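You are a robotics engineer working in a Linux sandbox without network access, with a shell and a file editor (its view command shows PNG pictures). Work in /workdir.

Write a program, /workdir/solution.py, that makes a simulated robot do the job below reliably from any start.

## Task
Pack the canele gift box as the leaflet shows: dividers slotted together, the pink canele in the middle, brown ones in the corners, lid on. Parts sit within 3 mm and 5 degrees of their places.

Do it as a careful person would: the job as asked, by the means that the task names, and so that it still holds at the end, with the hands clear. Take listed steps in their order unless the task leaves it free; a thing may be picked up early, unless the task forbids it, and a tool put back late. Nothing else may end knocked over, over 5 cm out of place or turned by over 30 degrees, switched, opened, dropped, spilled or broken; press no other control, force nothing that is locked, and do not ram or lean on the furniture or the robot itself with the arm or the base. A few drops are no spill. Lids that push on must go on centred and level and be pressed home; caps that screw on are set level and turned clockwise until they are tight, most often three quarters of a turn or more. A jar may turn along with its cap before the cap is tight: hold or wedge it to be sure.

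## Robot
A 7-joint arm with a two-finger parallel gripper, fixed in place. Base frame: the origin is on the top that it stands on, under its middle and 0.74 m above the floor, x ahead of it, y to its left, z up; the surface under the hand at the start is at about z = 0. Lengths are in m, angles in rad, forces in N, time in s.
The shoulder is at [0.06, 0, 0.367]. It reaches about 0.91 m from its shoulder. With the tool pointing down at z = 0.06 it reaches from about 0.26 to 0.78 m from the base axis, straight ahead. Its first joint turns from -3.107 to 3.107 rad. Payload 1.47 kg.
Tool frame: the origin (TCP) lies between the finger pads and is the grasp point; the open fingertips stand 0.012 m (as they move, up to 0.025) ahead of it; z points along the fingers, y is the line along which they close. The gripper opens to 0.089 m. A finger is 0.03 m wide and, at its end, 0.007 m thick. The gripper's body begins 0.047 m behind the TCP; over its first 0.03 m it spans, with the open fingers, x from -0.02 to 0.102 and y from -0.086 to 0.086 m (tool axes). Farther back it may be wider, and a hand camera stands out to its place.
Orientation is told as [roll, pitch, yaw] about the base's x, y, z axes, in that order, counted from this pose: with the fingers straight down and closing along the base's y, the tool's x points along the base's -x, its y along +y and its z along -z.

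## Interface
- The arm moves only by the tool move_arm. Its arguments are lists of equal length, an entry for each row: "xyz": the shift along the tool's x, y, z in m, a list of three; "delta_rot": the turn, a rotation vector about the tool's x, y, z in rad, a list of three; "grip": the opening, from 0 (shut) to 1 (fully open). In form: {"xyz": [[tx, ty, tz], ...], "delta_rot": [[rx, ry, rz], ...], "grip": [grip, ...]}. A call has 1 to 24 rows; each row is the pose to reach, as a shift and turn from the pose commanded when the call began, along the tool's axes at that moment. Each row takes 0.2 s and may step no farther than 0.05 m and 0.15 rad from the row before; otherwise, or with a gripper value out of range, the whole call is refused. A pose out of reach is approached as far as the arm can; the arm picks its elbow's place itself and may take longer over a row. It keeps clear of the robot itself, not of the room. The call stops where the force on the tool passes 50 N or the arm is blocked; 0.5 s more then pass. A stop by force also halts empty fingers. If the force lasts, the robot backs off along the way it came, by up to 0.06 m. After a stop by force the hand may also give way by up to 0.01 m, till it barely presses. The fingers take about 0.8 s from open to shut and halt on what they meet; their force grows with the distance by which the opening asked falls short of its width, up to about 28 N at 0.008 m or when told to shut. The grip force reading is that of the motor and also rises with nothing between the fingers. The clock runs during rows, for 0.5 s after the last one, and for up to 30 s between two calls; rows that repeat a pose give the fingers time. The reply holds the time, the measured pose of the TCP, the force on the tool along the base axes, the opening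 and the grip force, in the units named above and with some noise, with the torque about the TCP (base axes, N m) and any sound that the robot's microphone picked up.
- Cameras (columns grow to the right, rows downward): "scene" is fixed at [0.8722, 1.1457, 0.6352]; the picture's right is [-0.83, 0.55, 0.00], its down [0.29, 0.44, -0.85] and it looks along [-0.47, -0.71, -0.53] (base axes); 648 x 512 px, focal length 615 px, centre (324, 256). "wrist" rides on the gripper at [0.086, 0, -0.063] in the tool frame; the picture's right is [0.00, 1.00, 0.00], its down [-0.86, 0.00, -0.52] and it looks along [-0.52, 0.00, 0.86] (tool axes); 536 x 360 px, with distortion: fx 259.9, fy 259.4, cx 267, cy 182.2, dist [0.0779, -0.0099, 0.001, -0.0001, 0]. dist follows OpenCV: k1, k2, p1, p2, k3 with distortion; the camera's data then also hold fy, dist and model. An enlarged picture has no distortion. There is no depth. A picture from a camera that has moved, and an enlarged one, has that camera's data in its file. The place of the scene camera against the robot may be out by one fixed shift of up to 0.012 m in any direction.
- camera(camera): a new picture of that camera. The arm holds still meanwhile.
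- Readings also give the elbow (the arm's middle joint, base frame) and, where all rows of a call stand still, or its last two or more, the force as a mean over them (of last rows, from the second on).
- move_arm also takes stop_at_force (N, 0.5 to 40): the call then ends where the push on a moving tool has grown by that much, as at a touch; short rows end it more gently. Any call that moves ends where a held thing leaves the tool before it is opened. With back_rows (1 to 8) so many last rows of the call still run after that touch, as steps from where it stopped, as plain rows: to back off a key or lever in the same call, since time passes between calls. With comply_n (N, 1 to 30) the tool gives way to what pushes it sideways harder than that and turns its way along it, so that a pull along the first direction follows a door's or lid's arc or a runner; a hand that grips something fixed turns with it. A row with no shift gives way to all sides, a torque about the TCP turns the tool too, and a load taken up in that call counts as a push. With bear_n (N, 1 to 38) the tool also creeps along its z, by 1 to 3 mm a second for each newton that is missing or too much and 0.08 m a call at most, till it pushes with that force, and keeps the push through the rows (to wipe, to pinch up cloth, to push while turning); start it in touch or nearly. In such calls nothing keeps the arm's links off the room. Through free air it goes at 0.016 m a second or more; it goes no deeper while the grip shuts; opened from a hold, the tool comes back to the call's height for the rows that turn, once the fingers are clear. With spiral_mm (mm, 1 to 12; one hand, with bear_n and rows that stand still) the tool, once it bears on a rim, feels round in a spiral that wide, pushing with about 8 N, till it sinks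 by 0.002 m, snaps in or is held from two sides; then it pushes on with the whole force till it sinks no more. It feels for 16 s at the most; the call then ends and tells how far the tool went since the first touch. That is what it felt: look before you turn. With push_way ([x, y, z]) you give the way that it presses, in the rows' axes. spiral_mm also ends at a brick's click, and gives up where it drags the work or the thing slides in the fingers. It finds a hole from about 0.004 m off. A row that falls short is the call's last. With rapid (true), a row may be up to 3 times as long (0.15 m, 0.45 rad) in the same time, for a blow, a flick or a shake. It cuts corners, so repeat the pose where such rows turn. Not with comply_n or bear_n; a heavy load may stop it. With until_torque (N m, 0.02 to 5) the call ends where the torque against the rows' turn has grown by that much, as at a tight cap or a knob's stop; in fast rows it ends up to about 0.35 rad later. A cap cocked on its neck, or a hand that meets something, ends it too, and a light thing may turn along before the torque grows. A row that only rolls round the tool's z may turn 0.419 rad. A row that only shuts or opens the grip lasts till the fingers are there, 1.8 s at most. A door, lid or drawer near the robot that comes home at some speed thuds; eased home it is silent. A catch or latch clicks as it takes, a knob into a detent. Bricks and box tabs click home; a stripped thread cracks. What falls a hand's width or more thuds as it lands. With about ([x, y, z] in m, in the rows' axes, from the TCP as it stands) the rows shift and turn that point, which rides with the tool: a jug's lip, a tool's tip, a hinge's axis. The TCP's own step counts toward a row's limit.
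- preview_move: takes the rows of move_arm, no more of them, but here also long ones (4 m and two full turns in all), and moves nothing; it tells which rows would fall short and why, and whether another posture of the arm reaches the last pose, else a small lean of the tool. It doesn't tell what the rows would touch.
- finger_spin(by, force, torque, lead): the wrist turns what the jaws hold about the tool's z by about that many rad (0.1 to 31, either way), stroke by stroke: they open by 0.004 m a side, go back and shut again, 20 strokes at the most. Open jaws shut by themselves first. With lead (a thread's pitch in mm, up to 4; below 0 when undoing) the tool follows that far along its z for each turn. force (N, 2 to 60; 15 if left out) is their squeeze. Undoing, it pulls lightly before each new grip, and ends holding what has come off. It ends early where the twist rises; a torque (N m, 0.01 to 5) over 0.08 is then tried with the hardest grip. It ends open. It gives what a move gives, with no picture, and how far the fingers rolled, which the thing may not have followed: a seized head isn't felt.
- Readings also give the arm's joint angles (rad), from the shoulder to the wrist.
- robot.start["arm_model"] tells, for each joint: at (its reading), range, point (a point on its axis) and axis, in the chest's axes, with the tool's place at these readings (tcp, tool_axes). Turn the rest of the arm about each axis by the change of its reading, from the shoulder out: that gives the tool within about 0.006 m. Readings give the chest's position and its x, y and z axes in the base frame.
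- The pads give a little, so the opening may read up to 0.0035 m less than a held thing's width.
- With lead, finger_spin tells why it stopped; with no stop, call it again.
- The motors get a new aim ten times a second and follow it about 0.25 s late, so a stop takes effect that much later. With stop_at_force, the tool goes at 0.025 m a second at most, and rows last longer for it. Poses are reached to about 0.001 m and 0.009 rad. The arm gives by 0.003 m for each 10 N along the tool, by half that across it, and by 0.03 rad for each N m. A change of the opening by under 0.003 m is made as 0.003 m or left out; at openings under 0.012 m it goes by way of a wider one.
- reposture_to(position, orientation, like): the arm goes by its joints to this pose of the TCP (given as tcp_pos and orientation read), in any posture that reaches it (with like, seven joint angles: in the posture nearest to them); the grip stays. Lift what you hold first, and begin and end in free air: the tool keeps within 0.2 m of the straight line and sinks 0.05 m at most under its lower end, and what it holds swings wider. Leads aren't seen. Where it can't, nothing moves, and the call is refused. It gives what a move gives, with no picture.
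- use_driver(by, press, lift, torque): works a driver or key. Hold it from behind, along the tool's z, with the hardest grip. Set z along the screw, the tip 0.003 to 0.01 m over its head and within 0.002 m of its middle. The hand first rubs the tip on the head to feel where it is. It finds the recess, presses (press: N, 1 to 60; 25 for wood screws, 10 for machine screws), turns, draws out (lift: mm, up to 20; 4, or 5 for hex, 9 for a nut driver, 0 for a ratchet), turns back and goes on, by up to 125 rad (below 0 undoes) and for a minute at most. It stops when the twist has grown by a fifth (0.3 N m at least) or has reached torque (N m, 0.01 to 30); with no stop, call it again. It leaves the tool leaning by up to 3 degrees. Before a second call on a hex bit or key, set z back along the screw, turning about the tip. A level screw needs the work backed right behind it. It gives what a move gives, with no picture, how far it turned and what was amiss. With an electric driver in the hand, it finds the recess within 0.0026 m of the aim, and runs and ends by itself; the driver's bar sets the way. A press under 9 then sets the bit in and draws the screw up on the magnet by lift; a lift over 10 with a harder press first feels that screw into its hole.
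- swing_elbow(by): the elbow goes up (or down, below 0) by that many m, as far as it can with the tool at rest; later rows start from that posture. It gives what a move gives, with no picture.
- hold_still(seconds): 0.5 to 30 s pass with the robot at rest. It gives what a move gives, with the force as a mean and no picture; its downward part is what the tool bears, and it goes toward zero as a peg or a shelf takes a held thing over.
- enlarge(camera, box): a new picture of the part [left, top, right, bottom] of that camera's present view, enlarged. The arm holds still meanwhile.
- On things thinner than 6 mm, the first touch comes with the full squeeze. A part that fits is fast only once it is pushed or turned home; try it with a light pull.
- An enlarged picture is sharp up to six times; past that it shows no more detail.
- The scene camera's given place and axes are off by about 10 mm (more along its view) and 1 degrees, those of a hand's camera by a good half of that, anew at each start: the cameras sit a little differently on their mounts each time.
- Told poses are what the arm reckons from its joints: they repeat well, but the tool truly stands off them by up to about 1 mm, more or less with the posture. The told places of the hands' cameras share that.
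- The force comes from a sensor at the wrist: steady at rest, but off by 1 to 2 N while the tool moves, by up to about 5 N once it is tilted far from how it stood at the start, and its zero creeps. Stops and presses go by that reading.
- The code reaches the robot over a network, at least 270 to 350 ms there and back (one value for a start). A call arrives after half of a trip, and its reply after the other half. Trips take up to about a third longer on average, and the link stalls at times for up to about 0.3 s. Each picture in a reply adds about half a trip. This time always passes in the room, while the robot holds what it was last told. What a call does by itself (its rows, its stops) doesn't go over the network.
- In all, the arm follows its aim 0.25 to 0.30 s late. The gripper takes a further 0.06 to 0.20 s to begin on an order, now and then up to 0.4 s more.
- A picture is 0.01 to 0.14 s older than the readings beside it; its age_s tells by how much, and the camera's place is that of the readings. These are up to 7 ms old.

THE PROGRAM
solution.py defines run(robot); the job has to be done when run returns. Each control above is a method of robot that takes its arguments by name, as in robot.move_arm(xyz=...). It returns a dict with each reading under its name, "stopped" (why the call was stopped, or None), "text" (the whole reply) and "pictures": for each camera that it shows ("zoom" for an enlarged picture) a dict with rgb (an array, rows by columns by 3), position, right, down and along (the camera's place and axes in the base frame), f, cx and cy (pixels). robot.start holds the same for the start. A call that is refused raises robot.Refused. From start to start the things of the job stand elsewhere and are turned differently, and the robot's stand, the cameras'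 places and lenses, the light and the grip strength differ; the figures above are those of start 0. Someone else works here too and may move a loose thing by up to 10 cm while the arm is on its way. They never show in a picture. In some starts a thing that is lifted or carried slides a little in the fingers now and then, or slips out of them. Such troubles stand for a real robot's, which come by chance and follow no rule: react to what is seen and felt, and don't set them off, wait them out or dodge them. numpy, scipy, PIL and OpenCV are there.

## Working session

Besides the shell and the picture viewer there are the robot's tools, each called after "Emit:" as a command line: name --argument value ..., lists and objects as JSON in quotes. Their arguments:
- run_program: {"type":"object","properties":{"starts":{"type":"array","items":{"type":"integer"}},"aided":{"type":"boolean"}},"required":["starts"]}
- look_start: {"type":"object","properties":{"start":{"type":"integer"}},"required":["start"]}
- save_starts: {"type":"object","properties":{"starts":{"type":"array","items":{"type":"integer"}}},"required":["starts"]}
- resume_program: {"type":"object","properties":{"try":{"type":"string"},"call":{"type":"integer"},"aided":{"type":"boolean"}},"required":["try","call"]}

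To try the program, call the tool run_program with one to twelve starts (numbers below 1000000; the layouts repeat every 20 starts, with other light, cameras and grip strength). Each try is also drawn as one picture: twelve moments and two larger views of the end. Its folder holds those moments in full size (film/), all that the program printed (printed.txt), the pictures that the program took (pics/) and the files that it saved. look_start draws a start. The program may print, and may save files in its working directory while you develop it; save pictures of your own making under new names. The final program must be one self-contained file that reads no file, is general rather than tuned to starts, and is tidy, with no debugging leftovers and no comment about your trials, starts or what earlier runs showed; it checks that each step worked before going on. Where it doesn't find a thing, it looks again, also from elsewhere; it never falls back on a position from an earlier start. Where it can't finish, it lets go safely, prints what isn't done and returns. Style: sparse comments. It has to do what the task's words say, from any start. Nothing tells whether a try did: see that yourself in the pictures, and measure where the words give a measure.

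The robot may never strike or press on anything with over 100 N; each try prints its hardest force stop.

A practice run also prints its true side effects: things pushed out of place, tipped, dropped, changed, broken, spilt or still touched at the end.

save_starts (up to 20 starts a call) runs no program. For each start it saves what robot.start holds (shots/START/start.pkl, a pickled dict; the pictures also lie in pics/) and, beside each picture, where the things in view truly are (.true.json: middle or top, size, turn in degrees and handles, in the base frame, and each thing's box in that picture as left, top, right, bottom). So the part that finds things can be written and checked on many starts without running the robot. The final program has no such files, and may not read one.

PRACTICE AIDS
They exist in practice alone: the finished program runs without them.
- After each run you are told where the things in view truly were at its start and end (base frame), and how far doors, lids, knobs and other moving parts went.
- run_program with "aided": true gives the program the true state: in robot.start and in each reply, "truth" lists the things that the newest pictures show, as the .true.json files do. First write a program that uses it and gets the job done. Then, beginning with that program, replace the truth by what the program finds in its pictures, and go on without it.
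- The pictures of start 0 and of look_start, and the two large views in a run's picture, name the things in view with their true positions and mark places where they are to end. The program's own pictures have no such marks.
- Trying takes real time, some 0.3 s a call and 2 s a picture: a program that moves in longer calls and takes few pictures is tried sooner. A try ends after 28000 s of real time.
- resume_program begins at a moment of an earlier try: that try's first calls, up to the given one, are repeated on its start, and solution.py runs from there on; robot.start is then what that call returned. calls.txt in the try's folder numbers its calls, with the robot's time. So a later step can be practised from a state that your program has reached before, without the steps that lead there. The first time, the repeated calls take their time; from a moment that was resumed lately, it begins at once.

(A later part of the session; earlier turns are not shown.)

```bash
cd /workdir && cat src/b_arm.py; cat src/z_hooks.py
```

```text
# ---------------------------------------------------------------- arm

SHOULDER = np.array([0.06, 0.0, 0.367])
FULL_OPENING = 0.0888
FINGERS_DOWN = np.diag([1.0, -1.0, -1.0, 1.0])
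TOLD_ZERO = np.diag([-1.0, 1.0, -1.0])  # the tool's axes at an orientation reading of zero
CAMERA_AT = np.array([0.086, 0.0, -0.063])
NECK = 0.247  # from the TCP back to the wrist


class Trouble(Exception):
    """A step did not work; it may be tried again."""


class OutOfReach(Trouble):
    pass


class Blocked(Trouble):
    pass


def hand_at(point, facing, tilt=0.0):
    """Fingers down, the camera on the side `facing`; with tilt they point that way too."""
    return upright(*point, facing) @ FINGERS_DOWN @ frame(turn=(0, tilt, 0))


def vantage(spot, distance, facing, tilt):
    """A hand pose that has the spot in the part of the picture that the fingers leave free."""
    sight = np.array([-np.sin(0.35), 0, np.cos(0.35)])
    return hand_at(spot, facing, tilt) @ frame(-CAMERA_AT - distance * sight)


def raised(pose, height):
    return frame((0, 0, height)) @ pose


def bearing(point):
    return np.arctan2(point[1] - SHOULDER[1], point[0] - SHOULDER[0])


def radius_of(point):
    return np.hypot(point[0] - SHOULDER[0], point[1] - SHOULDER[1])


def polar(radius, angle, z=0.0):
    return SHOULDER * (1, 1, 0) + radius * heading(angle) + (0, 0, z)


def wrist_turn(hand):
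    return wrap(yaw_of(hand) - bearing(hand[:3, 3]))


def fingertip(opening):
    return np.interp(opening, (0.018, 0.036, 0.053, 0.071, 0.089), (0.024, 0.023, 0.021, 0.017, 0.011))


def finger_points(opening, side):
    tip, inner = fingertip(opening), opening / 2 - MM
    return np.vstack([corners((-0.017, 0.017), (side * inner, side * (inner + 0.013)), [tip + 2 * MM]),
                      corners((-0.02, 0.02), (side * inner, side * (inner + 0.022)), [tip - 0.04]),
                      corners((-0.02, 0.02), (side * inner, side * (inner + 0.045)), [-0.04])])


def arm_points(hand, opening):
    """Points on the fingers, the hand and the forearm, and how thick the arm is around each."""
    y = opening / 2 + np.array([0.0, 0.004, 0.009])
    thin = np.vstack([corners(np.linspace(-0.015, 0.015, 5), np.r_[y, -y], fingertip(opening) - np.array([0, 0.02])),
                      corners(np.linspace(-0.02, 0.11, 8), np.linspace(-0.086, 0.086, 9), [-0.047]),
                      corners([-0.07], (-0.03, 0, 0.03), (-0.09, -0.13))])
    neck = apply(hand, corners([0], [0], (-0.14, -0.19, -NECK)))
    back = -heading(bearing(neck[-1]))
    back -= hand[:3, 2] * (back @ hand[:3, 2])
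    wrist = neck[-1] + 0.076 * back / np.linalg.norm(back)
    sag = np.sqrt(max(0.325 ** 2 - np.sum((wrist - SHOULDER) ** 2) / 4, 0))
    elbow = (wrist + SHOULDER) / 2 + (0, 0, 0.8 * sag)
    thick = np.vstack([neck, np.linspace(wrist, elbow, 7)])
    return np.vstack([apply(hand, thin), thick]), np.r_[np.zeros(len(thin)), np.full(len(thick), 0.052)]


class Chain:
    """The arm's joints, for postures with the elbow straight up."""

    def __init__(self, start):
        model = start["arm_model"]
        self.zero, self.axes = np.array(model["at"]), np.array(model["axis"])
        self.points = np.add(model["point"], start["chest position"])
        self.tool = frame(np.add(model["tcp"], start["chest position"]))
        self.tool[:3, :3] = Rotation.from_matrix(np.transpose(model["tool_axes"])).as_matrix()

    def solve(self, hand):
        joints = np.array([bearing(hand[:3, 3]), 0.0, 0.0, 2.0, 0.0, 1.1, -wrist_turn(hand)])
        for _ in range(25):
            link, axes, points = np.eye(4), [], []
            for point, axis, angle in zip(self.points, self.axes, joints - self.zero):
                axes.append(link[:3, :3] @ axis)
                points.append(apply(link, point))
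                link = link @ frame(point, axis * angle) @ frame(-point)
            tool = link @ self.tool
            error = np.r_[hand[:3, 3] - tool[:3, 3], turn_of(hand @ np.linalg.inv(tool))]
            if np.linalg.norm(error) < MM / 2:
                return joints
            slopes = np.c_[np.cross(axes, tool[:3, 3] - points), axes].T * (1, 1, 0, 1, 1, 1, 1)
            step = np.linalg.pinv(slopes, 1e-3) @ error
            joints += step / max(1, 2 * abs(step).max())
        return None

    def strain(self, hand):
        """0 for a pose that the arm takes with ease, over 1 for one that it should not try."""
        joints = self.solve(hand)
        if joints is None:
            return 2.0
        elbow, forearm, wrist, roll = joints[3], abs(joints[4]), joints[5], abs(joints[6])
        return max(0, (elbow - 3.02) / 0.12, (0.85 - elbow) / 0.3, (forearm - 0.8) / 0.9, (-1.3 - wrist) / 0.3, (roll - 2.0) / 0.9)


class Arm:
    def __init__(self, robot):
        self.robot = robot
        self.chain = Chain(robot.start)
        self.read(robot.start)
        self.aim = self.pose.copy()
        self.opening = min(self.width, FULL_OPENING)

    def read(self, reply):
        self.pose = frame(reply["tcp_pos"])
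        self.pose[:3, :3] = Rotation.from_euler("xyz", reply["orientation"]).as_matrix() @ TOLD_ZERO
        self.width, self.squeeze = reply["grip_width"], reply["grip_force"]
        self.joints = reply["joint angles"]
        return reply

    @property
    def height(self):
        return self.pose[2, 3]

    def astray(self):
        error = between(self.aim, self.pose)
        return np.linalg.norm(error[:3, 3]) > 0.004 or np.linalg.norm(turn_of(error)) > 0.03

    def rows(self, poses):
        steps = [between(self.aim, pose) for pose in poses]
        return dict(xyz=[step[:3, 3].tolist() for step in steps], delta_rot=[turn_of(step).tolist() for step in steps],
                    grip=[self.opening / FULL_OPENING] * len(steps))

    @staticmethod
    def path(start, goal, step, eased=False):
        """Poses on an arc round the base, turning the way that the last joint allows."""
        first, last = start[:3, 3], goal[:3, 3]
        swing = wrap(bearing(last) - bearing(first))
        spin = wrist_turn(goal) - wrist_turn(start) + swing
        rest = turn_of(between(upright(0, 0, 0, spin) @ start, goal))
        near, far = radius_of(first), radius_of(last)
        length = np.linalg.norm([swing * max(near, far), far - near, last[2] - first[2]])
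        count = max(length / step, (abs(spin) + np.linalg.norm(rest)) / 0.14, 0.5)
        count = int(np.ceil(count * (QUARTER if eased else 1)))
        poses = []
        for t in np.arange(1, count + 1) / count:
            t = (1 - np.cos(np.pi * t)) / 2 if eased else t
            pose = upright(0, 0, 0, t * spin) @ start @ frame(turn=t * rest)
            pose[:3, 3] = polar(near + t * (far - near), bearing(first) + t * swing, first[2] + t * (last[2] - first[2]))
            poses.append(pose)
        return poses

    def move(self, goal, step=0.045, opening=None, touch=None, eased=False):
        """Goes to the pose. With touch (N) it tells whether it met something; any other stop is trouble."""
        if opening is not None:
            self.opening = opening
        poses = self.path(self.aim, goal, step, eased)
        for first in range(0, len(poses), 20):
            part = poses[first:first + 20]
            options = {"stop_at_force": touch} if touch else {}
            stopped = self.read(self.robot.move_arm(**self.rows(part), **options))["stopped"]
            if stopped:
                passed = [self.aim] + part
                self.aim = min(passed, key=lambda pose: np.linalg.norm(between(pose, self.pose)[:3] - np.eye(4)[:3]))
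                self.aim[2, 3] = self.height
            else:
                self.aim = part[-1]
                if self.astray():
                    self.read(self.robot.hold_still(seconds=1))
            # The arm stops up to half a millimetre beside its aim, so readings only trim the reckoning.
            error = between(self.aim, self.pose)
            gain = 1.0 if self.astray() else 0.25
            self.aim = self.aim @ frame(gain * error[:3, 3], gain * turn_of(error))
            if stopped and touch and "left the tool" not in stopped:
                return True
            if stopped:
                raise Trouble(f"the move was stopped: {stopped}")
        if np.linalg.norm(self.pose[:3, 3] - goal[:3, 3]) > 0.01:
            raise OutOfReach("the hand fell short of its goal")
        return False

    def travel(self, goal, opening=None):
        """Goes to a pose in free air and sets the elbow upright there."""
        with suppress(OutOfReach):
            self.move(goal, 0.03 if self.holding else 0.045, opening, eased=self.holding)
        joints = self.chain.solve(goal)
        if joints is None or abs(joints - self.joints).max() > 0.3 or apart(self.pose, goal) > 0.005:
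            self.take_posture(goal)

    def rise(self, height, step=0.03):
        if self.aim[2, 3] < height - MM:
            self.move(raised(self.aim, height - self.aim[2, 3]), step)

    def sweep(self, hand, way, press=-MM):
        """Lowers the shut fingers to the pose or till they touch, presses that much further and moves them along."""
        self.travel(raised(hand, 0.04), 0)
        self.move(hand, 0.003, touch=4)
        self.move(raised(self.aim, -press))
        self.move(frame(way * (1, 1, 0)) @ self.aim, 0.005)
        self.rise(0.13)

    def grip(self, opening):
        self.opening = opening
        self.read(self.robot.move_arm(**self.rows([self.aim])))

    @property
    def holding(self):
        return self.squeeze > 1.5 and self.width > MM

    def take_posture(self, goal):
        joints = self.chain.solve(goal)
        if joints is None:
            raise OutOfReach("the arm does not get there")
        angles = Rotation.from_matrix(goal[:3, :3] @ TOLD_ZERO).as_euler("xyz")
        self.read(self.robot.reposture_to(position=goal[:3, 3].tolist(), orientation=angles.tolist(), like=joints.tolist()))
        self.aim = self.pose.copy()


# ======================= practice hooks (not in the final program)
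import pickle as _pickle, sys as _sys, traceback as _tb, functools as _ft
_S = dict(n=0, truth={}, pics=[], clock=0, lens=None)
def _log(*a):
    with open("out.txt", "a") as f: print(*a, file=f)
def _p(T): return "[%.1f %.1f %.1f y%.1f t%.1f]" % (*(T[:3, 3] * 1000), np.degrees(yaw_of(T)), np.degrees(tilt_of(T)))
def _name(model):
    return {id(BOX): "box", id(LID): "lid", **{id(m): "div-" + c for c, m in DIVIDERS.items()}, **{id(m): "can-" + c for c, m in [*CANELES.items(), *CANELES_IN_SHADE.items()]}}.get(id(model), "?")
_TN = {"box": "paulownia box", "lid": "wooden box lid", "div-white": "box divider", "div-red": "box divider", "can-pink": "berry canele", "can-green": "matcha canele", "can-brown": "plain canele"}
_fit = fit
_FITS = []
def fit(views, model, guess, freedom, *a, **k):
    f = _fit(views, model, guess, freedom, *a, **k)
    fr = _sys._getframe(1); who = fr.f_code.co_name
    while who.startswith("<"): fr = fr.f_back; who = fr.f_code.co_name
    if who == "recognise" and fr.f_back.f_code.co_name == "lid_sits": who = "lid_sits"
    if who in ("recognise", "racked_dividers", "fit_divider", "calibrate", "spot_caneles"): return f
    t = [t for t in getattr(views[-1], "truth", []) if t["name"] == _TN.get(_name(model))]
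    s = ""
    if t:
        mid = apply(f.pose, (0, 0, {"box": .016, "lid": .0355, "div": .013, "can": .0185}[_name(model)[:3]]))
        t = min(t, key=lambda t: np.linalg.norm(t["centre"] - mid))
        s = " err %s tyaw %s ttilt %s" % (((mid - t["centre"]) * 1000).round(1), t["yaw"], t["tilt"])
    d = between(guess, f.pose)
    if who != "locate_canele" or len(views) == 2 and freedom[2] < 0.01: _log("     fit#%s %s %s %s d%s m%.2f n%d doubt%.2f%s" % (getattr(views[-1], "n", "?"), who, _name(model), _p(f.pose), (d[:3, 3] * 1000).round(1), f.match, f.count, f.doubt[:2].max() * 1000, s))
    _FITS.append(dict(n=[getattr(v, "n", None) for v in views], who=who, model=_name(model), guess=guess, pose=f.pose, match=f.match))
    return f
_end_on = end_on
def end_on(view, colour, pose):
    r = _end_on(view, colour, pose)
    _log("     end_on", None if r is None else round(between(pose, r)[0, 3] * 1000, 1))
    return r
class _Proxy:
    def __init__(s, r): s._r = r; s.start = r.start; s.Refused = r.Refused
    def __getattr__(s, name):
        def call(**k):
            try: r = getattr(s._r, name)(**k)
            except s._r.Refused as e:
                _log("   REFUSED", name, e); raise
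            _S["n"] += 1
            if name == "preview_move":
                if "would fall short" in r: _log("     preview short:", r["text"][:200].replace("\n", " "))
                return r
            if "truth" in r: _S["truth"] = r["truth"]
            if "tcp_pos" in r:
                extra = [l for l in r["text"].split("\n") if l.split(":")[0] not in ("clock", "tcp_pos", "orientation", "force", "torque", "grip_width", "grip_force", "joint angles", "elbow", "chest position", "chest axes", "mean force", "hardest press of base, trunk or arm so far", "stops so far", "joints allow a turn about the tool's z of")]
                if "leant" in r["text"]: print("LEANT", _S["n"])
                _log("   %d %s t%.0f %s F%s w%.1f/%.1f g%.1f q=%s e%.2f %s %s" % (_S["n"], name[:4], r["clock"], (np.array(r["tcp_pos"]) * 1000).round(1), r["force"], r["grip_width"] * 1000, k["grip"][-1] * 88.8 if "grip" in k else -1, r["grip_force"], ",".join("%.1f" % v for v in r["joint angles"][1:]), r["elbow"][2], ("touch%s" % k["stop_at_force"]) if "stop_at_force" in k else "", (r["stopped"], extra) if r["stopped"] or extra else ""))
            return r
        return call
_look = Packer.look
def _look2(self, *a, **k):
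    v = _look(self, *a, **k); v.n = _S["n"]; v.truth = _S["truth"]
    _S["pics"].append(dict(n=v.n, hand=self.arm.pose.copy(), width=self.arm.width, truth=v.truth, box=self.box, who=[f.name for f in _tb.extract_stack()[-5:-1]]))
    return v
Packer.look = _look2
def _wrap(name):
    f = getattr(Packer, name)
    @_ft.wraps(f)
    def g(self, *a, **k):
        _log("STEP", name, *[x for x in a if isinstance(x, str)])
        try: r = f(self, *a, **k)
        except Trouble as e:
            _log("TROUBLE", name, e, "call", _S["n"]); print("T", _S["n"], name, e); raise
        if name == "get_bearings":
            _log("  mount", (self.lens.mount[:3, 3] * 1000).round(1), (turn_of(self.lens.mount) * 1000).round(1), "box", _p(self.box), "leaflet", self.leaflet is not None and _p(self.leaflet), self.last_seen)
        _S["lens"] = (self.lens.mount, self.lens.tint); _S["leaflet"] = self.leaflet
        return r
    setattr(Packer, name, g)
for _n in ("get_bearings", "pack_divider", "pack_canele", "move_canele", "lay_lid_aside", "lay_across_corner", "take_upright", "fetch_lying", "check_caneles", "pack_lid"): _wrap(_n)
def _final():
    pics = [p for p in _S["pics"] if "inspect" in p["who"] and p["truth"]]
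    boxes = [f for f in _FITS if f["model"] == "box"]
    if not pics: return
    p = pics[-1]; B = [f for f in boxes if f["n"] == [p["n"]]][-1]["pose"]
    out = []; B = B.copy()
    for t in p["truth"]:
        if t["name"] == "paulownia box": B[:2, 3] = t["centre"][:2]
    for t in p["truth"]:
        l = apply(np.linalg.inv(B), t["centre"]) * 1000
        if t["name"].endswith(" canele") and abs(l[:2]).max() < 90:
            out.append("%.1f" % np.linalg.norm(l - np.r_[54.4 * np.round(l[:2] / 54.4), 24.5]) + ("t%d" % t["tilt"] if t["tilt"] > 1 else ""))
    print("off", " ".join(out), "calls", _S["n"])
_loc = Packer.locate_canele
def _loc2(self, colour, guess):
    k = len(_FITS)
    try: r = _loc(self, colour, guess)
    except Trouble:
        _log("   LOCATE failed, best", max([f["match"] for f in _FITS[k + 6:]], default=0)); raise
    mid = apply(r, (0, 0, .0185)); T = [t for t in _S["truth"] if t["name"] == _TN["can-" + colour]]
    t = min(T, key=lambda t: np.linalg.norm(t["centre"] - mid)) if T else None
    _log("   LOCATED", _p(r), "m%.2f" % [f["match"] for f in _FITS[k:] if f["pose"] is r][0], t and ("err", ((mid - t["centre"]) * 1000).round(1), "true", t["centre"], "tilt", t["tilt"]))
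    return r
Packer.locate_canele = _loc2
_fd = fit_divider
def fit_divider(views, colour, guess):
    f = _fd(views, colour, guess); mid = apply(f.pose, (0, 0, .013)); T = [t for t in _S["truth"] if t["name"] == "box divider"]
    t = min(T, key=lambda t: np.linalg.norm(t["centre"] - mid)) if T else None
    _FITS.append(dict(n=[v.n for v in views], who="fit_divider", model="div-" + colour, guess=guess, pose=f.pose, match=f.match))
    b = apply(np.linalg.inv(_S["pics"][-1]["box"]), mid) * 1000
    _log("   DIVIDER", colour, b.round(), "yaw %.0f tilt %.0f m%.2f" % (np.degrees(wrap(yaw_of(f.pose) - yaw_of(_S["pics"][-1]["box"]))), np.degrees(tilt_of(f.pose)), f.match), t and ("err", ((mid - t["centre"]) * 1000).round(1), "tilt", t["tilt"]))
    return f
_run = run
def _inject(robot): return robot
#INJECT
def run(robot):
    np.set_printoptions(suppress=True, linewidth=200, precision=3)
    try:
        _run(_Proxy(_inject(robot)))
    except Exception:
        _log(_tb.format_exc()); print(_tb.format_exc()[-600:])
    _final()
    _pickle.dump(dict(pics=_S["pics"], lens=_S["lens"], leaflet=_S.get("leaflet"), wrist=_S.get("wrist"), fits=_FITS), open("log.pkl", "wb"))
```

```bash
cd /workdir && cat src/a_vision.py
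```

```text
"""Packs the canele gift box: dividers, caneles, lid.

Things are found in the wrist camera's pictures, first by a coarse search for their colours and
then by fitting their edges. Poses are 4x4 matrices with the origin under the thing's middle.
"""
from collections import namedtuple
from contextlib import suppress
from copy import copy

import cv2
import numpy as np
from scipy.ndimage import gaussian_filter1d, map_coordinates
from scipy.spatial.transform import Rotation

MM = 0.001
QUARTER = np.pi / 2

BOX_BASE, BOX_OUTER, BOX_INNER = 0.093, 0.086, 0.081  # half widths
BOX_FLOOR, BOX_RIM = 0.006, 0.032
CELL, SLOT = 0.0544, 0.027
DIVIDER_HALF, DIVIDER_THICK, DIVIDER_HIGH = 0.0802, 0.003, 0.026
LEANING = 0.75  # a divider that is tilted further counts as lying
CANELE_HIGH = 0.037
CANELE_PROFILE = ((0.0187, 0.002), (0.01655, 0.032), (0.014, 0.036))  # radius, height
LID_HALF, LID_TOP, RIBBON_HALF = 0.092, 0.046, 0.0053
STAND_TOP = 0.010  # of the caneles' board and the dividers' rack
LEAFLET_HALF, LEAFLET_HIGH, LEAFLET_LEAN = 0.21, 0.265, np.radians(25)
MOUNT_PLAY = (0.004, 0.004, 0.008, 0.01, 0.01, 0.01)

# How far a guessed pose may be out, along and about its own axes
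SLIDING = (0.005, 0.005, 0, 0, 0, 0)
STANDING = (0.005, 0.005, 0, 0, 0, 0.05)
TILTED = (0.005, 0.005, 0.01, 0.1, 0.1, 0.05)
ROUGH = (0.01, 0.01, 0.01, 0.01, 0.01, 0.05)


# ---------------------------------------------------------------- geometry

def frame(xyz=(0, 0, 0), turn=(0, 0, 0)):
    pose = np.eye(4)
    pose[:3, :3] = cv2.Rodrigues(np.array(turn, float))[0]
    pose[:3, 3] = xyz
    return pose


def upright(x, y, z=0.0, yaw=0.0):
    return frame((x, y, z), (0, 0, yaw))


def apply(pose, points):
    return np.asarray(points) @ pose[:3, :3].T + pose[:3, 3]


def between(first, second):
    return np.linalg.inv(first) @ second


def turn_of(pose):
    return Rotation.from_matrix(pose[:3, :3]).as_rotvec()


def yaw_of(pose):
    return np.arctan2(pose[1, 0], pose[0, 0])


def tilt_of(pose):
    return np.arccos(np.clip(pose[2, 2], -1, 1))


def apart(first, second):
    return np.linalg.norm(first[:2, 3] - second[:2, 3])


def wrap(angle, period=2 * np.pi):
    return (angle + period / 2) % period - period / 2


def heading(angle):
    return np.array([np.cos(angle), np.sin(angle), 0.0])


def ramp(value, low, high):
    return np.clip((value - low) / (high - low), 0, 1)


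def corners(xs, ys, zs):
    return np.array([(x, y, z) for x in xs for y in ys for z in zs], float)


def ring(radius, z, count):
    return np.array([radius * heading(a) + (0, 0, z) for a in np.arange(count) * 2 * np.pi / count])


def four_ways(points):
    return np.vstack([apply(upright(0, 0, 0, k * QUARTER), points) for k in range(4)])


# ---------------------------------------------------------------- pictures

class Lens:
    """What is learnt about the wrist camera: its true mount and the colour of pale wood in it."""

    def __init__(self):
        self.mount = np.eye(4)
        self.tint = np.array([-0.18, -0.34])


class View:
    """An undistorted picture, as maps of how much each pixel looks like each material."""

    def __init__(self, picture, lens):
        self.lens = lens
        self.told = np.eye(4)
        axes = np.array([picture["right"], picture["down"], picture["along"]]).T
        self.told[:3, :3] = Rotation.from_matrix(axes).as_matrix()
        self.told[:3, 3] = picture["position"]
        self.focal = picture["f"]
        self.centre = np.array([picture["cx"], picture["cy"]])
        logs = np.log(cv2.GaussianBlur(picture["rgb"].astype(np.float32), (0, 0), 0.6) + 5)
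        self.chroma = np.diff(logs, axis=2)
        self.light = logs[..., 1]
        self.hidden = np.zeros(self.light.shape, np.uint8)
        self.classify()

    def classify(self):
        a, b = np.moveaxis(self.chroma - self.lens.tint.astype(np.float32), 2, 0)
        wood = (abs(a + 0.07) < 0.15) & (abs(b - a) < 0.1)
        light = self.light - np.median(self.light[wood] if wood.mean() > 0.02 else self.light)
        rosy = b - a
        red = ramp(-a, 0.45, 0.7) * ramp(rosy, 0.35, 0.6)
        self.maps = {
            "light": light / 0.3,
            "ridge": np.clip((light - cv2.GaussianBlur(light, (0, 0), self.focal / 60)) / 0.15, -1, 1),
            "wood": np.clip(a / 0.15, -1.6, 0.6),
            "pale": ramp(a, -0.12, -0.03) * ramp(-abs(rosy), -0.25, -0.12) * ramp(-b, -0.2, -0.1),
            "white": ramp(b + 0.25 * light, 0.06, 0.3) * ramp(-abs(rosy - 0.1), -0.35, -0.2),
            "red": ramp(-a, 0.25, 0.7) * ramp(rosy, 0.25, 0.65) * ramp(-light, 0.1, 0.4),
            "ruddy": ramp(-a, 0.1, 0.4) * ramp(rosy, 0.1, 0.35),
            "green": ramp(-rosy, 0.08, 0.5),
            "pink": ramp(rosy, 0.1, 0.5) * ramp(light, -0.75, -0.4) * (1 - red),
            "rosy": ramp(rosy, -0.05, 0.4),
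            "dark": np.clip(-light, -0.5, 1.1) + np.clip(rosy, -0.2, 0.25) - 2 * red,
            "brown": ramp(rosy, 0.03, 0.22) * ramp(-light, 0.15, 0.6) * ramp(-a, -0.06, 0.02) * (1 - red),
        }

    @property
    def camera(self):
        return self.told @ self.lens.mount

    def project(self, points, pose=np.eye(4)):
        local = apply(between(self.camera, pose), points)
        depth = np.maximum(local[..., 2], 0.01)
        return self.centre + self.focal * local[..., :2] / depth[..., None], depth

    def without(self, points, pose):
        """The same view with all that lies behind the hull of these points hidden."""
        view = copy(self)
        outline = cv2.convexHull(self.project(points, pose)[0].round().astype(np.int32))
        view.hidden = cv2.fillConvexPoly(self.hidden.copy(), outline, 1)
        return view

    def sample(self, image, pixels):
        """Values at these pixels, NaN where they are hidden or out of the picture."""
        where = np.moveaxis(pixels[..., ::-1], -1, 0)
        values = map_coordinates(image, where, order=1, cval=np.nan)
        values[map_coordinates(self.hidden, where, order=0) > 0] = np.nan
        return values

    def share(self, colour, points, pose):
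        values = self.sample(self.maps[colour], self.project(points, pose)[0])
        return np.nan if np.isnan(values).all() else np.nanmean(values)


# ---------------------------------------------------------------- models
# An edge is (start, end, a point on its brighter side, map). A probe is (map, points, weight).

Model = namedtuple("Model", "edges probes piece yaws grid least")


def silhouette(points, eye, colour):
    rays = points - eye
    middle = points.mean(0)
    axes = np.linalg.svd([middle - eye])[2]
    flat = rays @ axes[1:].T / (rays @ axes[0])[:, None]
    hull = points[cv2.convexHull(flat.astype(np.float32), returnPoints=False).ravel()]
    return [(start, end, middle, colour) for start, end in zip(hull, np.roll(hull, -1, 0))]


def box_edges(eye):
    edges = []
    for k in range(4):
        side = upright(0, 0, 0, k * QUARTER)
        out = eye @ side[:3, 0]

        def slope(corner):
            return (corner[0] - out) / (eye[2] - corner[1])

        def line(corner, half, inside, colour):
            x, z = corner
            edges.append((*apply(side, [(x, -half, z), (x, half, z), (x + inside, 0, z)]), colour))

        outer = [(BOX_OUTER - MM, BOX_RIM), (BOX_OUTER, BOX_RIM - MM),
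                 (BOX_BASE, BOX_FLOOR - MM / 2), (BOX_BASE, MM / 2)]
        line(max(outer, key=slope), 0.078, -0.01, "wood")
        if out > BOX_INNER:
            inner = [(BOX_INNER + MM, BOX_RIM), (BOX_INNER, BOX_RIM - MM)]
            line(min(inner, key=slope), 0.066, 0.01, "light")
    return edges


def box_model():
    def square(half, z):
        return four_ways(corners([half], np.linspace(-0.07, 0.07, 6), [z]))

    rim = square(0.0835, BOX_RIM)
    probes = [("pale", rim, 0.4), ("pale", square(0.104, 0.016), -0.4),
              ("ridge", rim, 0.5), ("ridge", square(0.076, BOX_RIM), -0.3)]
    return Model(box_edges, probes, 0.012, np.radians(np.arange(0, 90, 3)), 2 * MM, 0.35)


def divider_model(colour, outline):
    points = np.vstack([corners((-x, x), (-y, y), (z, DIVIDER_HIGH - z)) for x, y, z in (
        (DIVIDER_HALF, 0.001, 0.0015), (DIVIDER_HALF - 0.0015, 0.001, 0), (DIVIDER_HALF - 0.001, 0.0015, 0.001))])
    along = np.linspace(-0.07, 0.07, 12)
    top = [DIVIDER_HIGH - MM]
    probes = [(colour, corners(along, [0], top), 0.5),
              (colour, corners(along[::2], [0], [0.012]), 0.2),
              (colour, corners((-0.078, -0.075, 0.075, 0.078), [0], top), 0.3),
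              (colour, corners(along[1::2], (-0.006, 0.006), top), -0.6),
              (colour, corners((-0.088, -0.084, 0.084, 0.088), [0], top), -0.4)]
    return Model(lambda eye: silhouette(points, eye, outline), probes, 0.008,
                 np.radians(np.arange(0, 180, 1.5)), 1.5 * MM, 0.58)


def lying_model(standing):
    """For the search only: a divider on its face."""
    colour, along, z = standing.probes[0][0], np.linspace(-0.075, 0.075, 8), [DIVIDER_HIGH / 2]
    probes = [(colour, corners(along, (-0.009, 0, 0.009), z), 1.0), (colour, corners(along, (-0.018, 0.018), z), -0.6),
              (colour, corners((-0.087, 0.087), (-0.006, 0.006), z), -0.4)]
    return standing._replace(probes=probes, yaws=standing.yaws[::2], grid=2 * MM)


def canele_model(colour, outline, points):
    probes = [(colour, ring(0.012, z, 8), 0.33) for z in (0.008, 0.018, 0.030)]
    probes.append((colour, ring(0.034, 0.018, 12), -0.7))
    return Model(lambda eye: silhouette(points, eye, outline), probes, 0.005, [0.0], 2 * MM, 0.6)


def lid_edges(eye):
    edges = silhouette(corners((-LID_HALF, LID_HALF), (-LID_HALF, LID_HALF), (0, LID_TOP - MM / 2)), eye, "wood")
    w, z = RIBBON_HALF, LID_TOP
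    for k in range(4):
        a, b, c, d, inside = apply(upright(0, 0, 0, k * QUARTER), [
            (0.03, -w, z), (LID_HALF, -w, z), (LID_HALF, w, z), (0.03, w, z), (0.06, 0, z)])
        edges += [(a, b, inside, "red"), (b, c, inside, "red"), (c, d, inside, "red")]
    return edges


def lid_model():
    along = (0.03, 0.05, 0.07, 0.085)
    probes = [("red", four_ways(corners(along, [0], [LID_TOP])), 0.7),
              ("pale", four_ways(corners(along[::2], (-0.015, 0.015), [LID_TOP])), 0.3),
              ("red", four_ways(corners(along[::2], (-0.012, 0.012), [LID_TOP])), -0.7)]
    return Model(lid_edges, probes, 0.012, np.radians(np.arange(0, 90, 3)), 3 * MM, 0.45)


BOX, LID = box_model(), lid_model()
DIVIDERS = {"white": divider_model("white", "white"), "red": divider_model("ruddy", "red")}
LYING_DIVIDERS = {colour: lying_model(model) for colour, model in DIVIDERS.items()}
CANELE_POINTS = np.vstack([ring(radius, z, 24) for radius, z in CANELE_PROFILE])
CANELES = {colour: canele_model(colour, outline, CANELE_POINTS)
           for colour, outline in (("pink", "pink"), ("green", "green"), ("brown", "dark"))}
# In the box's shade a brown canele shows only by its hue, which ends short of its pale rim.
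CANELES_IN_SHADE = dict(CANELES, brown=canele_model("brown", "rosy", CANELE_POINTS * 0.94 + (0, 0, MM)))


# ---------------------------------------------------------------- search and fit

def scan(view, model, centre, span, z=0.0, most=6):
    """Upright poses within span of centre whose colours match the model, the best first."""
    pad = int(max(np.hypot(*points[:, :2].T).max() for _, points, _ in model.probes) / model.grid) + 2
    half = int(span / model.grid)
    size = 2 * half + 1
    steps = np.arange(-half - pad, half + pad + 1) * model.grid
    x, y = np.meshgrid(centre[0] + steps, centre[1] + steps, indexing="ij")
    layers = []
    for colour, points, weight in model.probes:
        pixels = view.project(np.dstack([x, y, np.full(x.shape, z + points[0, 2])]))[0]
        layer = view.sample(view.maps[colour], pixels)
        layers.append(np.nan_to_num(layer) * np.float32(weight / len(points)))
    best, best_yaw = np.full((size, size), -9.0), np.zeros((size, size))
    for yaw in model.yaws:
        score = np.zeros((size, size), np.float32)
        for layer, (_, points, _) in zip(layers, model.probes):
            for i, j, _ in pad + np.rint(apply(upright(0, 0, 0, yaw), points) / model.grid).astype(int):
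                score += layer[i:i + size, j:j + size]
        best_yaw[score > best] = yaw
        best = np.maximum(best, score)
    x, y = x[pad:-pad, pad:-pad], y[pad:-pad, pad:-pad]
    found = []
    while len(found) < most and best.max() > model.least:
        at = np.unravel_index(best.argmax(), best.shape)
        found.append(upright(x[at], y[at], z, best_yaw[at]))
        best[np.hypot(x - x[at], y - y[at]) < 0.028] = -9
    return found


def trace(view, model, pose, reach):
    """For the visible pieces of the model's edges: the point, and the pixel and normal of the edge near it."""
    pieces, colours = [], []
    for start, end, inside, colour in model.edges(between(pose, view.camera)[:3, 3]):
        count = max(1, round(np.linalg.norm(end - start) / model.piece))
        step = (end - start) / count
        pieces += [(start + (i + 0.15) * step, start + (i + 0.85) * step, inside) for i in range(count)]
        colours += [colour] * count
    pieces, colours = np.array(pieces), np.array(colours)
    pixels, depth = view.project(pieces, pose)
    middle, along = pixels[:, :2].mean(1), pixels[:, 1] - pixels[:, 0]
    length = np.linalg.norm(along, axis=1) + 1e-9
    normal = along[:, ::-1] * (1, -1) / length[:, None]
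    normal *= np.sign(((middle - pixels[:, 2]) * normal).sum(1))[:, None]
    scale = view.focal / depth[:, :2].mean(1)
    blur = max(reach / 8, 0.8 / np.median(scale))
    offsets = np.linspace(-1, 1, 61) * (reach + blur)
    grid = (middle[:, None, None] + along[:, None, None] * np.linspace(-0.5, 0.5, 7)[:, None]
            + (normal * scale[:, None])[:, None, None] * offsets[:, None, None])
    profile = np.zeros(grid.shape[:2])
    for colour in set(colours):
        profile[colours == colour] = view.sample(view.maps[colour], grid[colours == colour]).mean(2)
    visible = ~np.isnan(profile[:, 22:39]).any(1) & (length > 0.4 * MM * scale)
    width = blur / (offsets[1] - offsets[0])
    drop = np.nan_to_num(-2.5 * width * gaussian_filter1d(profile, width, axis=1, order=1, mode="nearest", truncate=2.5))
    peaks = (drop[:, 1:-1] > drop[:, :-2]) & (drop[:, 1:-1] >= drop[:, 2:]) & (drop[:, 1:-1] > 0.12)
    at = 1 + (peaks * drop[:, 1:-1] / (1 + (offsets[1:-1] / reach) ** 2)).argmax(1)
    left, top, right = (drop[np.arange(len(at)), at + k] for k in (-1, 0, 1))
    shift = offsets[at] + (offsets[1] - offsets[0]) * (right - left) / np.maximum(2 * (2 * top - left - right), 1e-9)
    keep = visible & peaks.any(1)
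    edge = middle + normal * (shift * scale)[:, None]
    return pieces[keep, :2].mean(1), edge[keep], (normal / scale[:, None])[keep], visible.sum()


Fit = namedtuple("Fit", "pose match count doubt")


def fit(views, model, guess, freedom, reaches=(6 * MM, 3 * MM, 1.5 * MM), tolerance=0.6 * MM, with_mount=False):
    """Fits the model's edges. freedom: how far the guess may be out along and about its own axes."""
    lens = views[0].lens
    mount = lens.mount
    spread = np.r_[freedom, MOUNT_PLAY if with_mount else [0] * 6]
    free = np.flatnonzero(spread)

    def settle(x):
        full = np.zeros(12)
        full[free] = x * spread[free]
        lens.mount = mount @ frame(full[6:9], full[9:]) if with_mount else mount
        return guess @ frame(full[:3], full[3:6])

    def errors(x):
        pose = settle(x)
        return np.concatenate([((view.project(points, pose)[0] - edge) * normal).sum(1)
                               for view, (points, edge, normal, _) in zip(views, traces)])

    x = np.zeros(len(free))
    for reach in reaches:
        traces = [trace(view, model, settle(x), reach) for view in views]
        for noise in np.linspace(reach / 2, max(reach / 5, tolerance / 2), 5):
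            error = errors(x)
            slopes = np.array([errors(x + step) - error for step in np.eye(len(x)) * 1e-3]) / 1e-3
            weighted = slopes / (noise ** 2 + error ** 2 * (1 + (error / (3 * noise)) ** 2))
            certainty = weighted @ slopes.T + np.eye(len(x))
            x = x - np.linalg.solve(certainty, weighted @ error + x)
    good = int((abs(errors(x)) < tolerance).sum())
    doubt = np.zeros(12)
    doubt[free] = np.sqrt(np.diag(np.linalg.inv(certainty))) * spread[free]
    return Fit(settle(x), good / max(1, sum(t[3] for t in traces)), good, doubt[:6])


def recognise(view, model, centre, span, freedom, levels=(0.0,), tolerance=MM, most=3):
    """Fits of all that looks like the model near centre, the best first."""
    fits = [fit([view], model, guess, freedom, tolerance=tolerance)
            for z in levels for guess in scan(view, model, centre, span, z, most)]
    return sorted(fits, key=lambda found: -found.count * found.match)


def fit_lid(view, guess):
    """Flat on the table, unless the picture says otherwise."""
    flat = fit([view], LID, upright(*guess[:2, 3], 0, yaw_of(guess)), STANDING, tolerance=0.9 * MM)
    tilted = fit([view], LID, guess, TILTED, (0.01, 0.006, 0.003, 0.0015), 0.9 * MM)
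    return flat if flat.match > 0.85 * tilted.match else tilted


def fit_divider(views, colour, guess):
    """Fits a divider that may stand, lean or lie; its notches tell which edge is its top."""
    model, middle = DIVIDERS[colour], frame((0, 0, DIVIDER_HIGH / 2))
    guesses = [upright(*guess[:2, 3], z, yaw_of(guess)) @ frame((0, y, 0), (roll, 0, 0)) @ np.linalg.inv(middle)
               for z in (0.004, 0.014, 0.024, 0.034, 0.044) for y in (-0.005, 0.005) for roll in (0, -1, 1, QUARTER)]
    best = max((fit(views, model, pose, (0.01, 0.01, 0.01, 0.3, 0.2, 0.2), (0.008, 0.005, 0.003, 0.0015), MM)
                for pose in guesses), key=lambda found: found.match)
    low, high = (np.nansum([view.share(colour, corners((-SLOT, SLOT), [0], (z - 0.002, z, z + 0.002)), best.pose)
                            for view in views]) for z in (0.006, 0.02))
    if tilt_of(best.pose) > LEANING and (high < low) != (colour == "white"):
        return best._replace(pose=best.pose @ middle @ frame(turn=(np.pi, 0, 0)) @ np.linalg.inv(middle))
    return best


def end_on(view, colour, pose):
    """The divider's pose, slid along it to where the picture shows its end, or None."""
    beyond = between(pose, view.camera)[0, 3] > DIVIDER_HALF
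    shifts = np.arange(-0.02, 0.02, 0.2 * MM)
    lines = corners(DIVIDER_HALF + shifts, (-0.0045, 0, 0.0045), [0.0015 if beyond else DIVIDER_HIGH - 0.0015])
    profile = view.sample(view.maps[colour], view.project(lines, pose)[0]).reshape(-1, 3) @ (-0.5, 1, -0.5)
    drop = np.nan_to_num(-gaussian_filter1d(profile, 3, order=1, mode="nearest", truncate=2.5)) * 7.5
    if drop.max() < 0.25:
        return None
    # The end face is darker than the top, so the outermost edge counts and not the strongest.
    last = shifts[drop > 0.2 * drop.max()][-1]
    return pose @ frame((shifts[(drop * (shifts > last - 1.7 * MM)).argmax()], 0, 0))


def calibrate(views, poses):
    """Finds the camera's mount from views of the box and the box's pose as each of them gave it."""
    lens = views[0].lens
    rows = np.vstack([np.c_[np.eye(3)[:, :2], -view.camera[:3, :3]] for view in views])
    x, y, *shift = np.linalg.lstsq(rows, np.concatenate([pose[:3, 3] for pose in poses]), rcond=None)[0]
    lens.mount = lens.mount @ frame(shift)
    box = fit(views, BOX, upright(x, y, 0, yaw_of(poses[-1])), STANDING, (0.006, 0.004, 0.002, 0.0015), with_mount=True).pose
    return box, min(fit([view], BOX, box, (1e-5,) * 6, (0.0015,)).match for view in views)


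def find_leaflet(view, box):
    """Pose of the leaflet's front foot with x pointing away from it, or None."""
    steps = np.arange(-0.4, 0.4, 0.004)
    x, y = np.meshgrid(box[0, 3] + steps, box[1, 3] + steps, indexing="ij")
    white = view.sample(view.maps["white"], view.project(np.dstack([x, y, 0 * x]))[0]) > 0.4
    paper = cv2.morphologyEx(cv2.medianBlur(white.astype(np.uint8), 5), cv2.MORPH_OPEN, np.ones((5, 5)))
    count, labels, stats, _ = cv2.connectedComponentsWithStats(paper)
    if count < 2:
        return None
    sheet = labels == 1 + stats[1:, cv2.CC_STAT_AREA].argmax()
    outline = cv2.approxPolyDP(cv2.convexHull(np.c_[x[sheet], y[sheet]].astype(np.float32)), 0.01, True)[:, 0]
    ends = np.stack([outline, np.roll(outline, -1, 0)], 1)
    first, second = ends[np.linalg.norm(ends.mean(1) - box[:2, 3], axis=1).argmin()].astype(float)
    if np.linalg.norm(second - first) < LEAFLET_HALF:
        return None
    foot = upright(*(first + second) / 2, 0, np.arctan2(*(second - first)[::-1]) + QUARTER)
    return foot if between(foot, box)[0, 3] > 0 else foot @ upright(0, 0, 0, np.pi)
```

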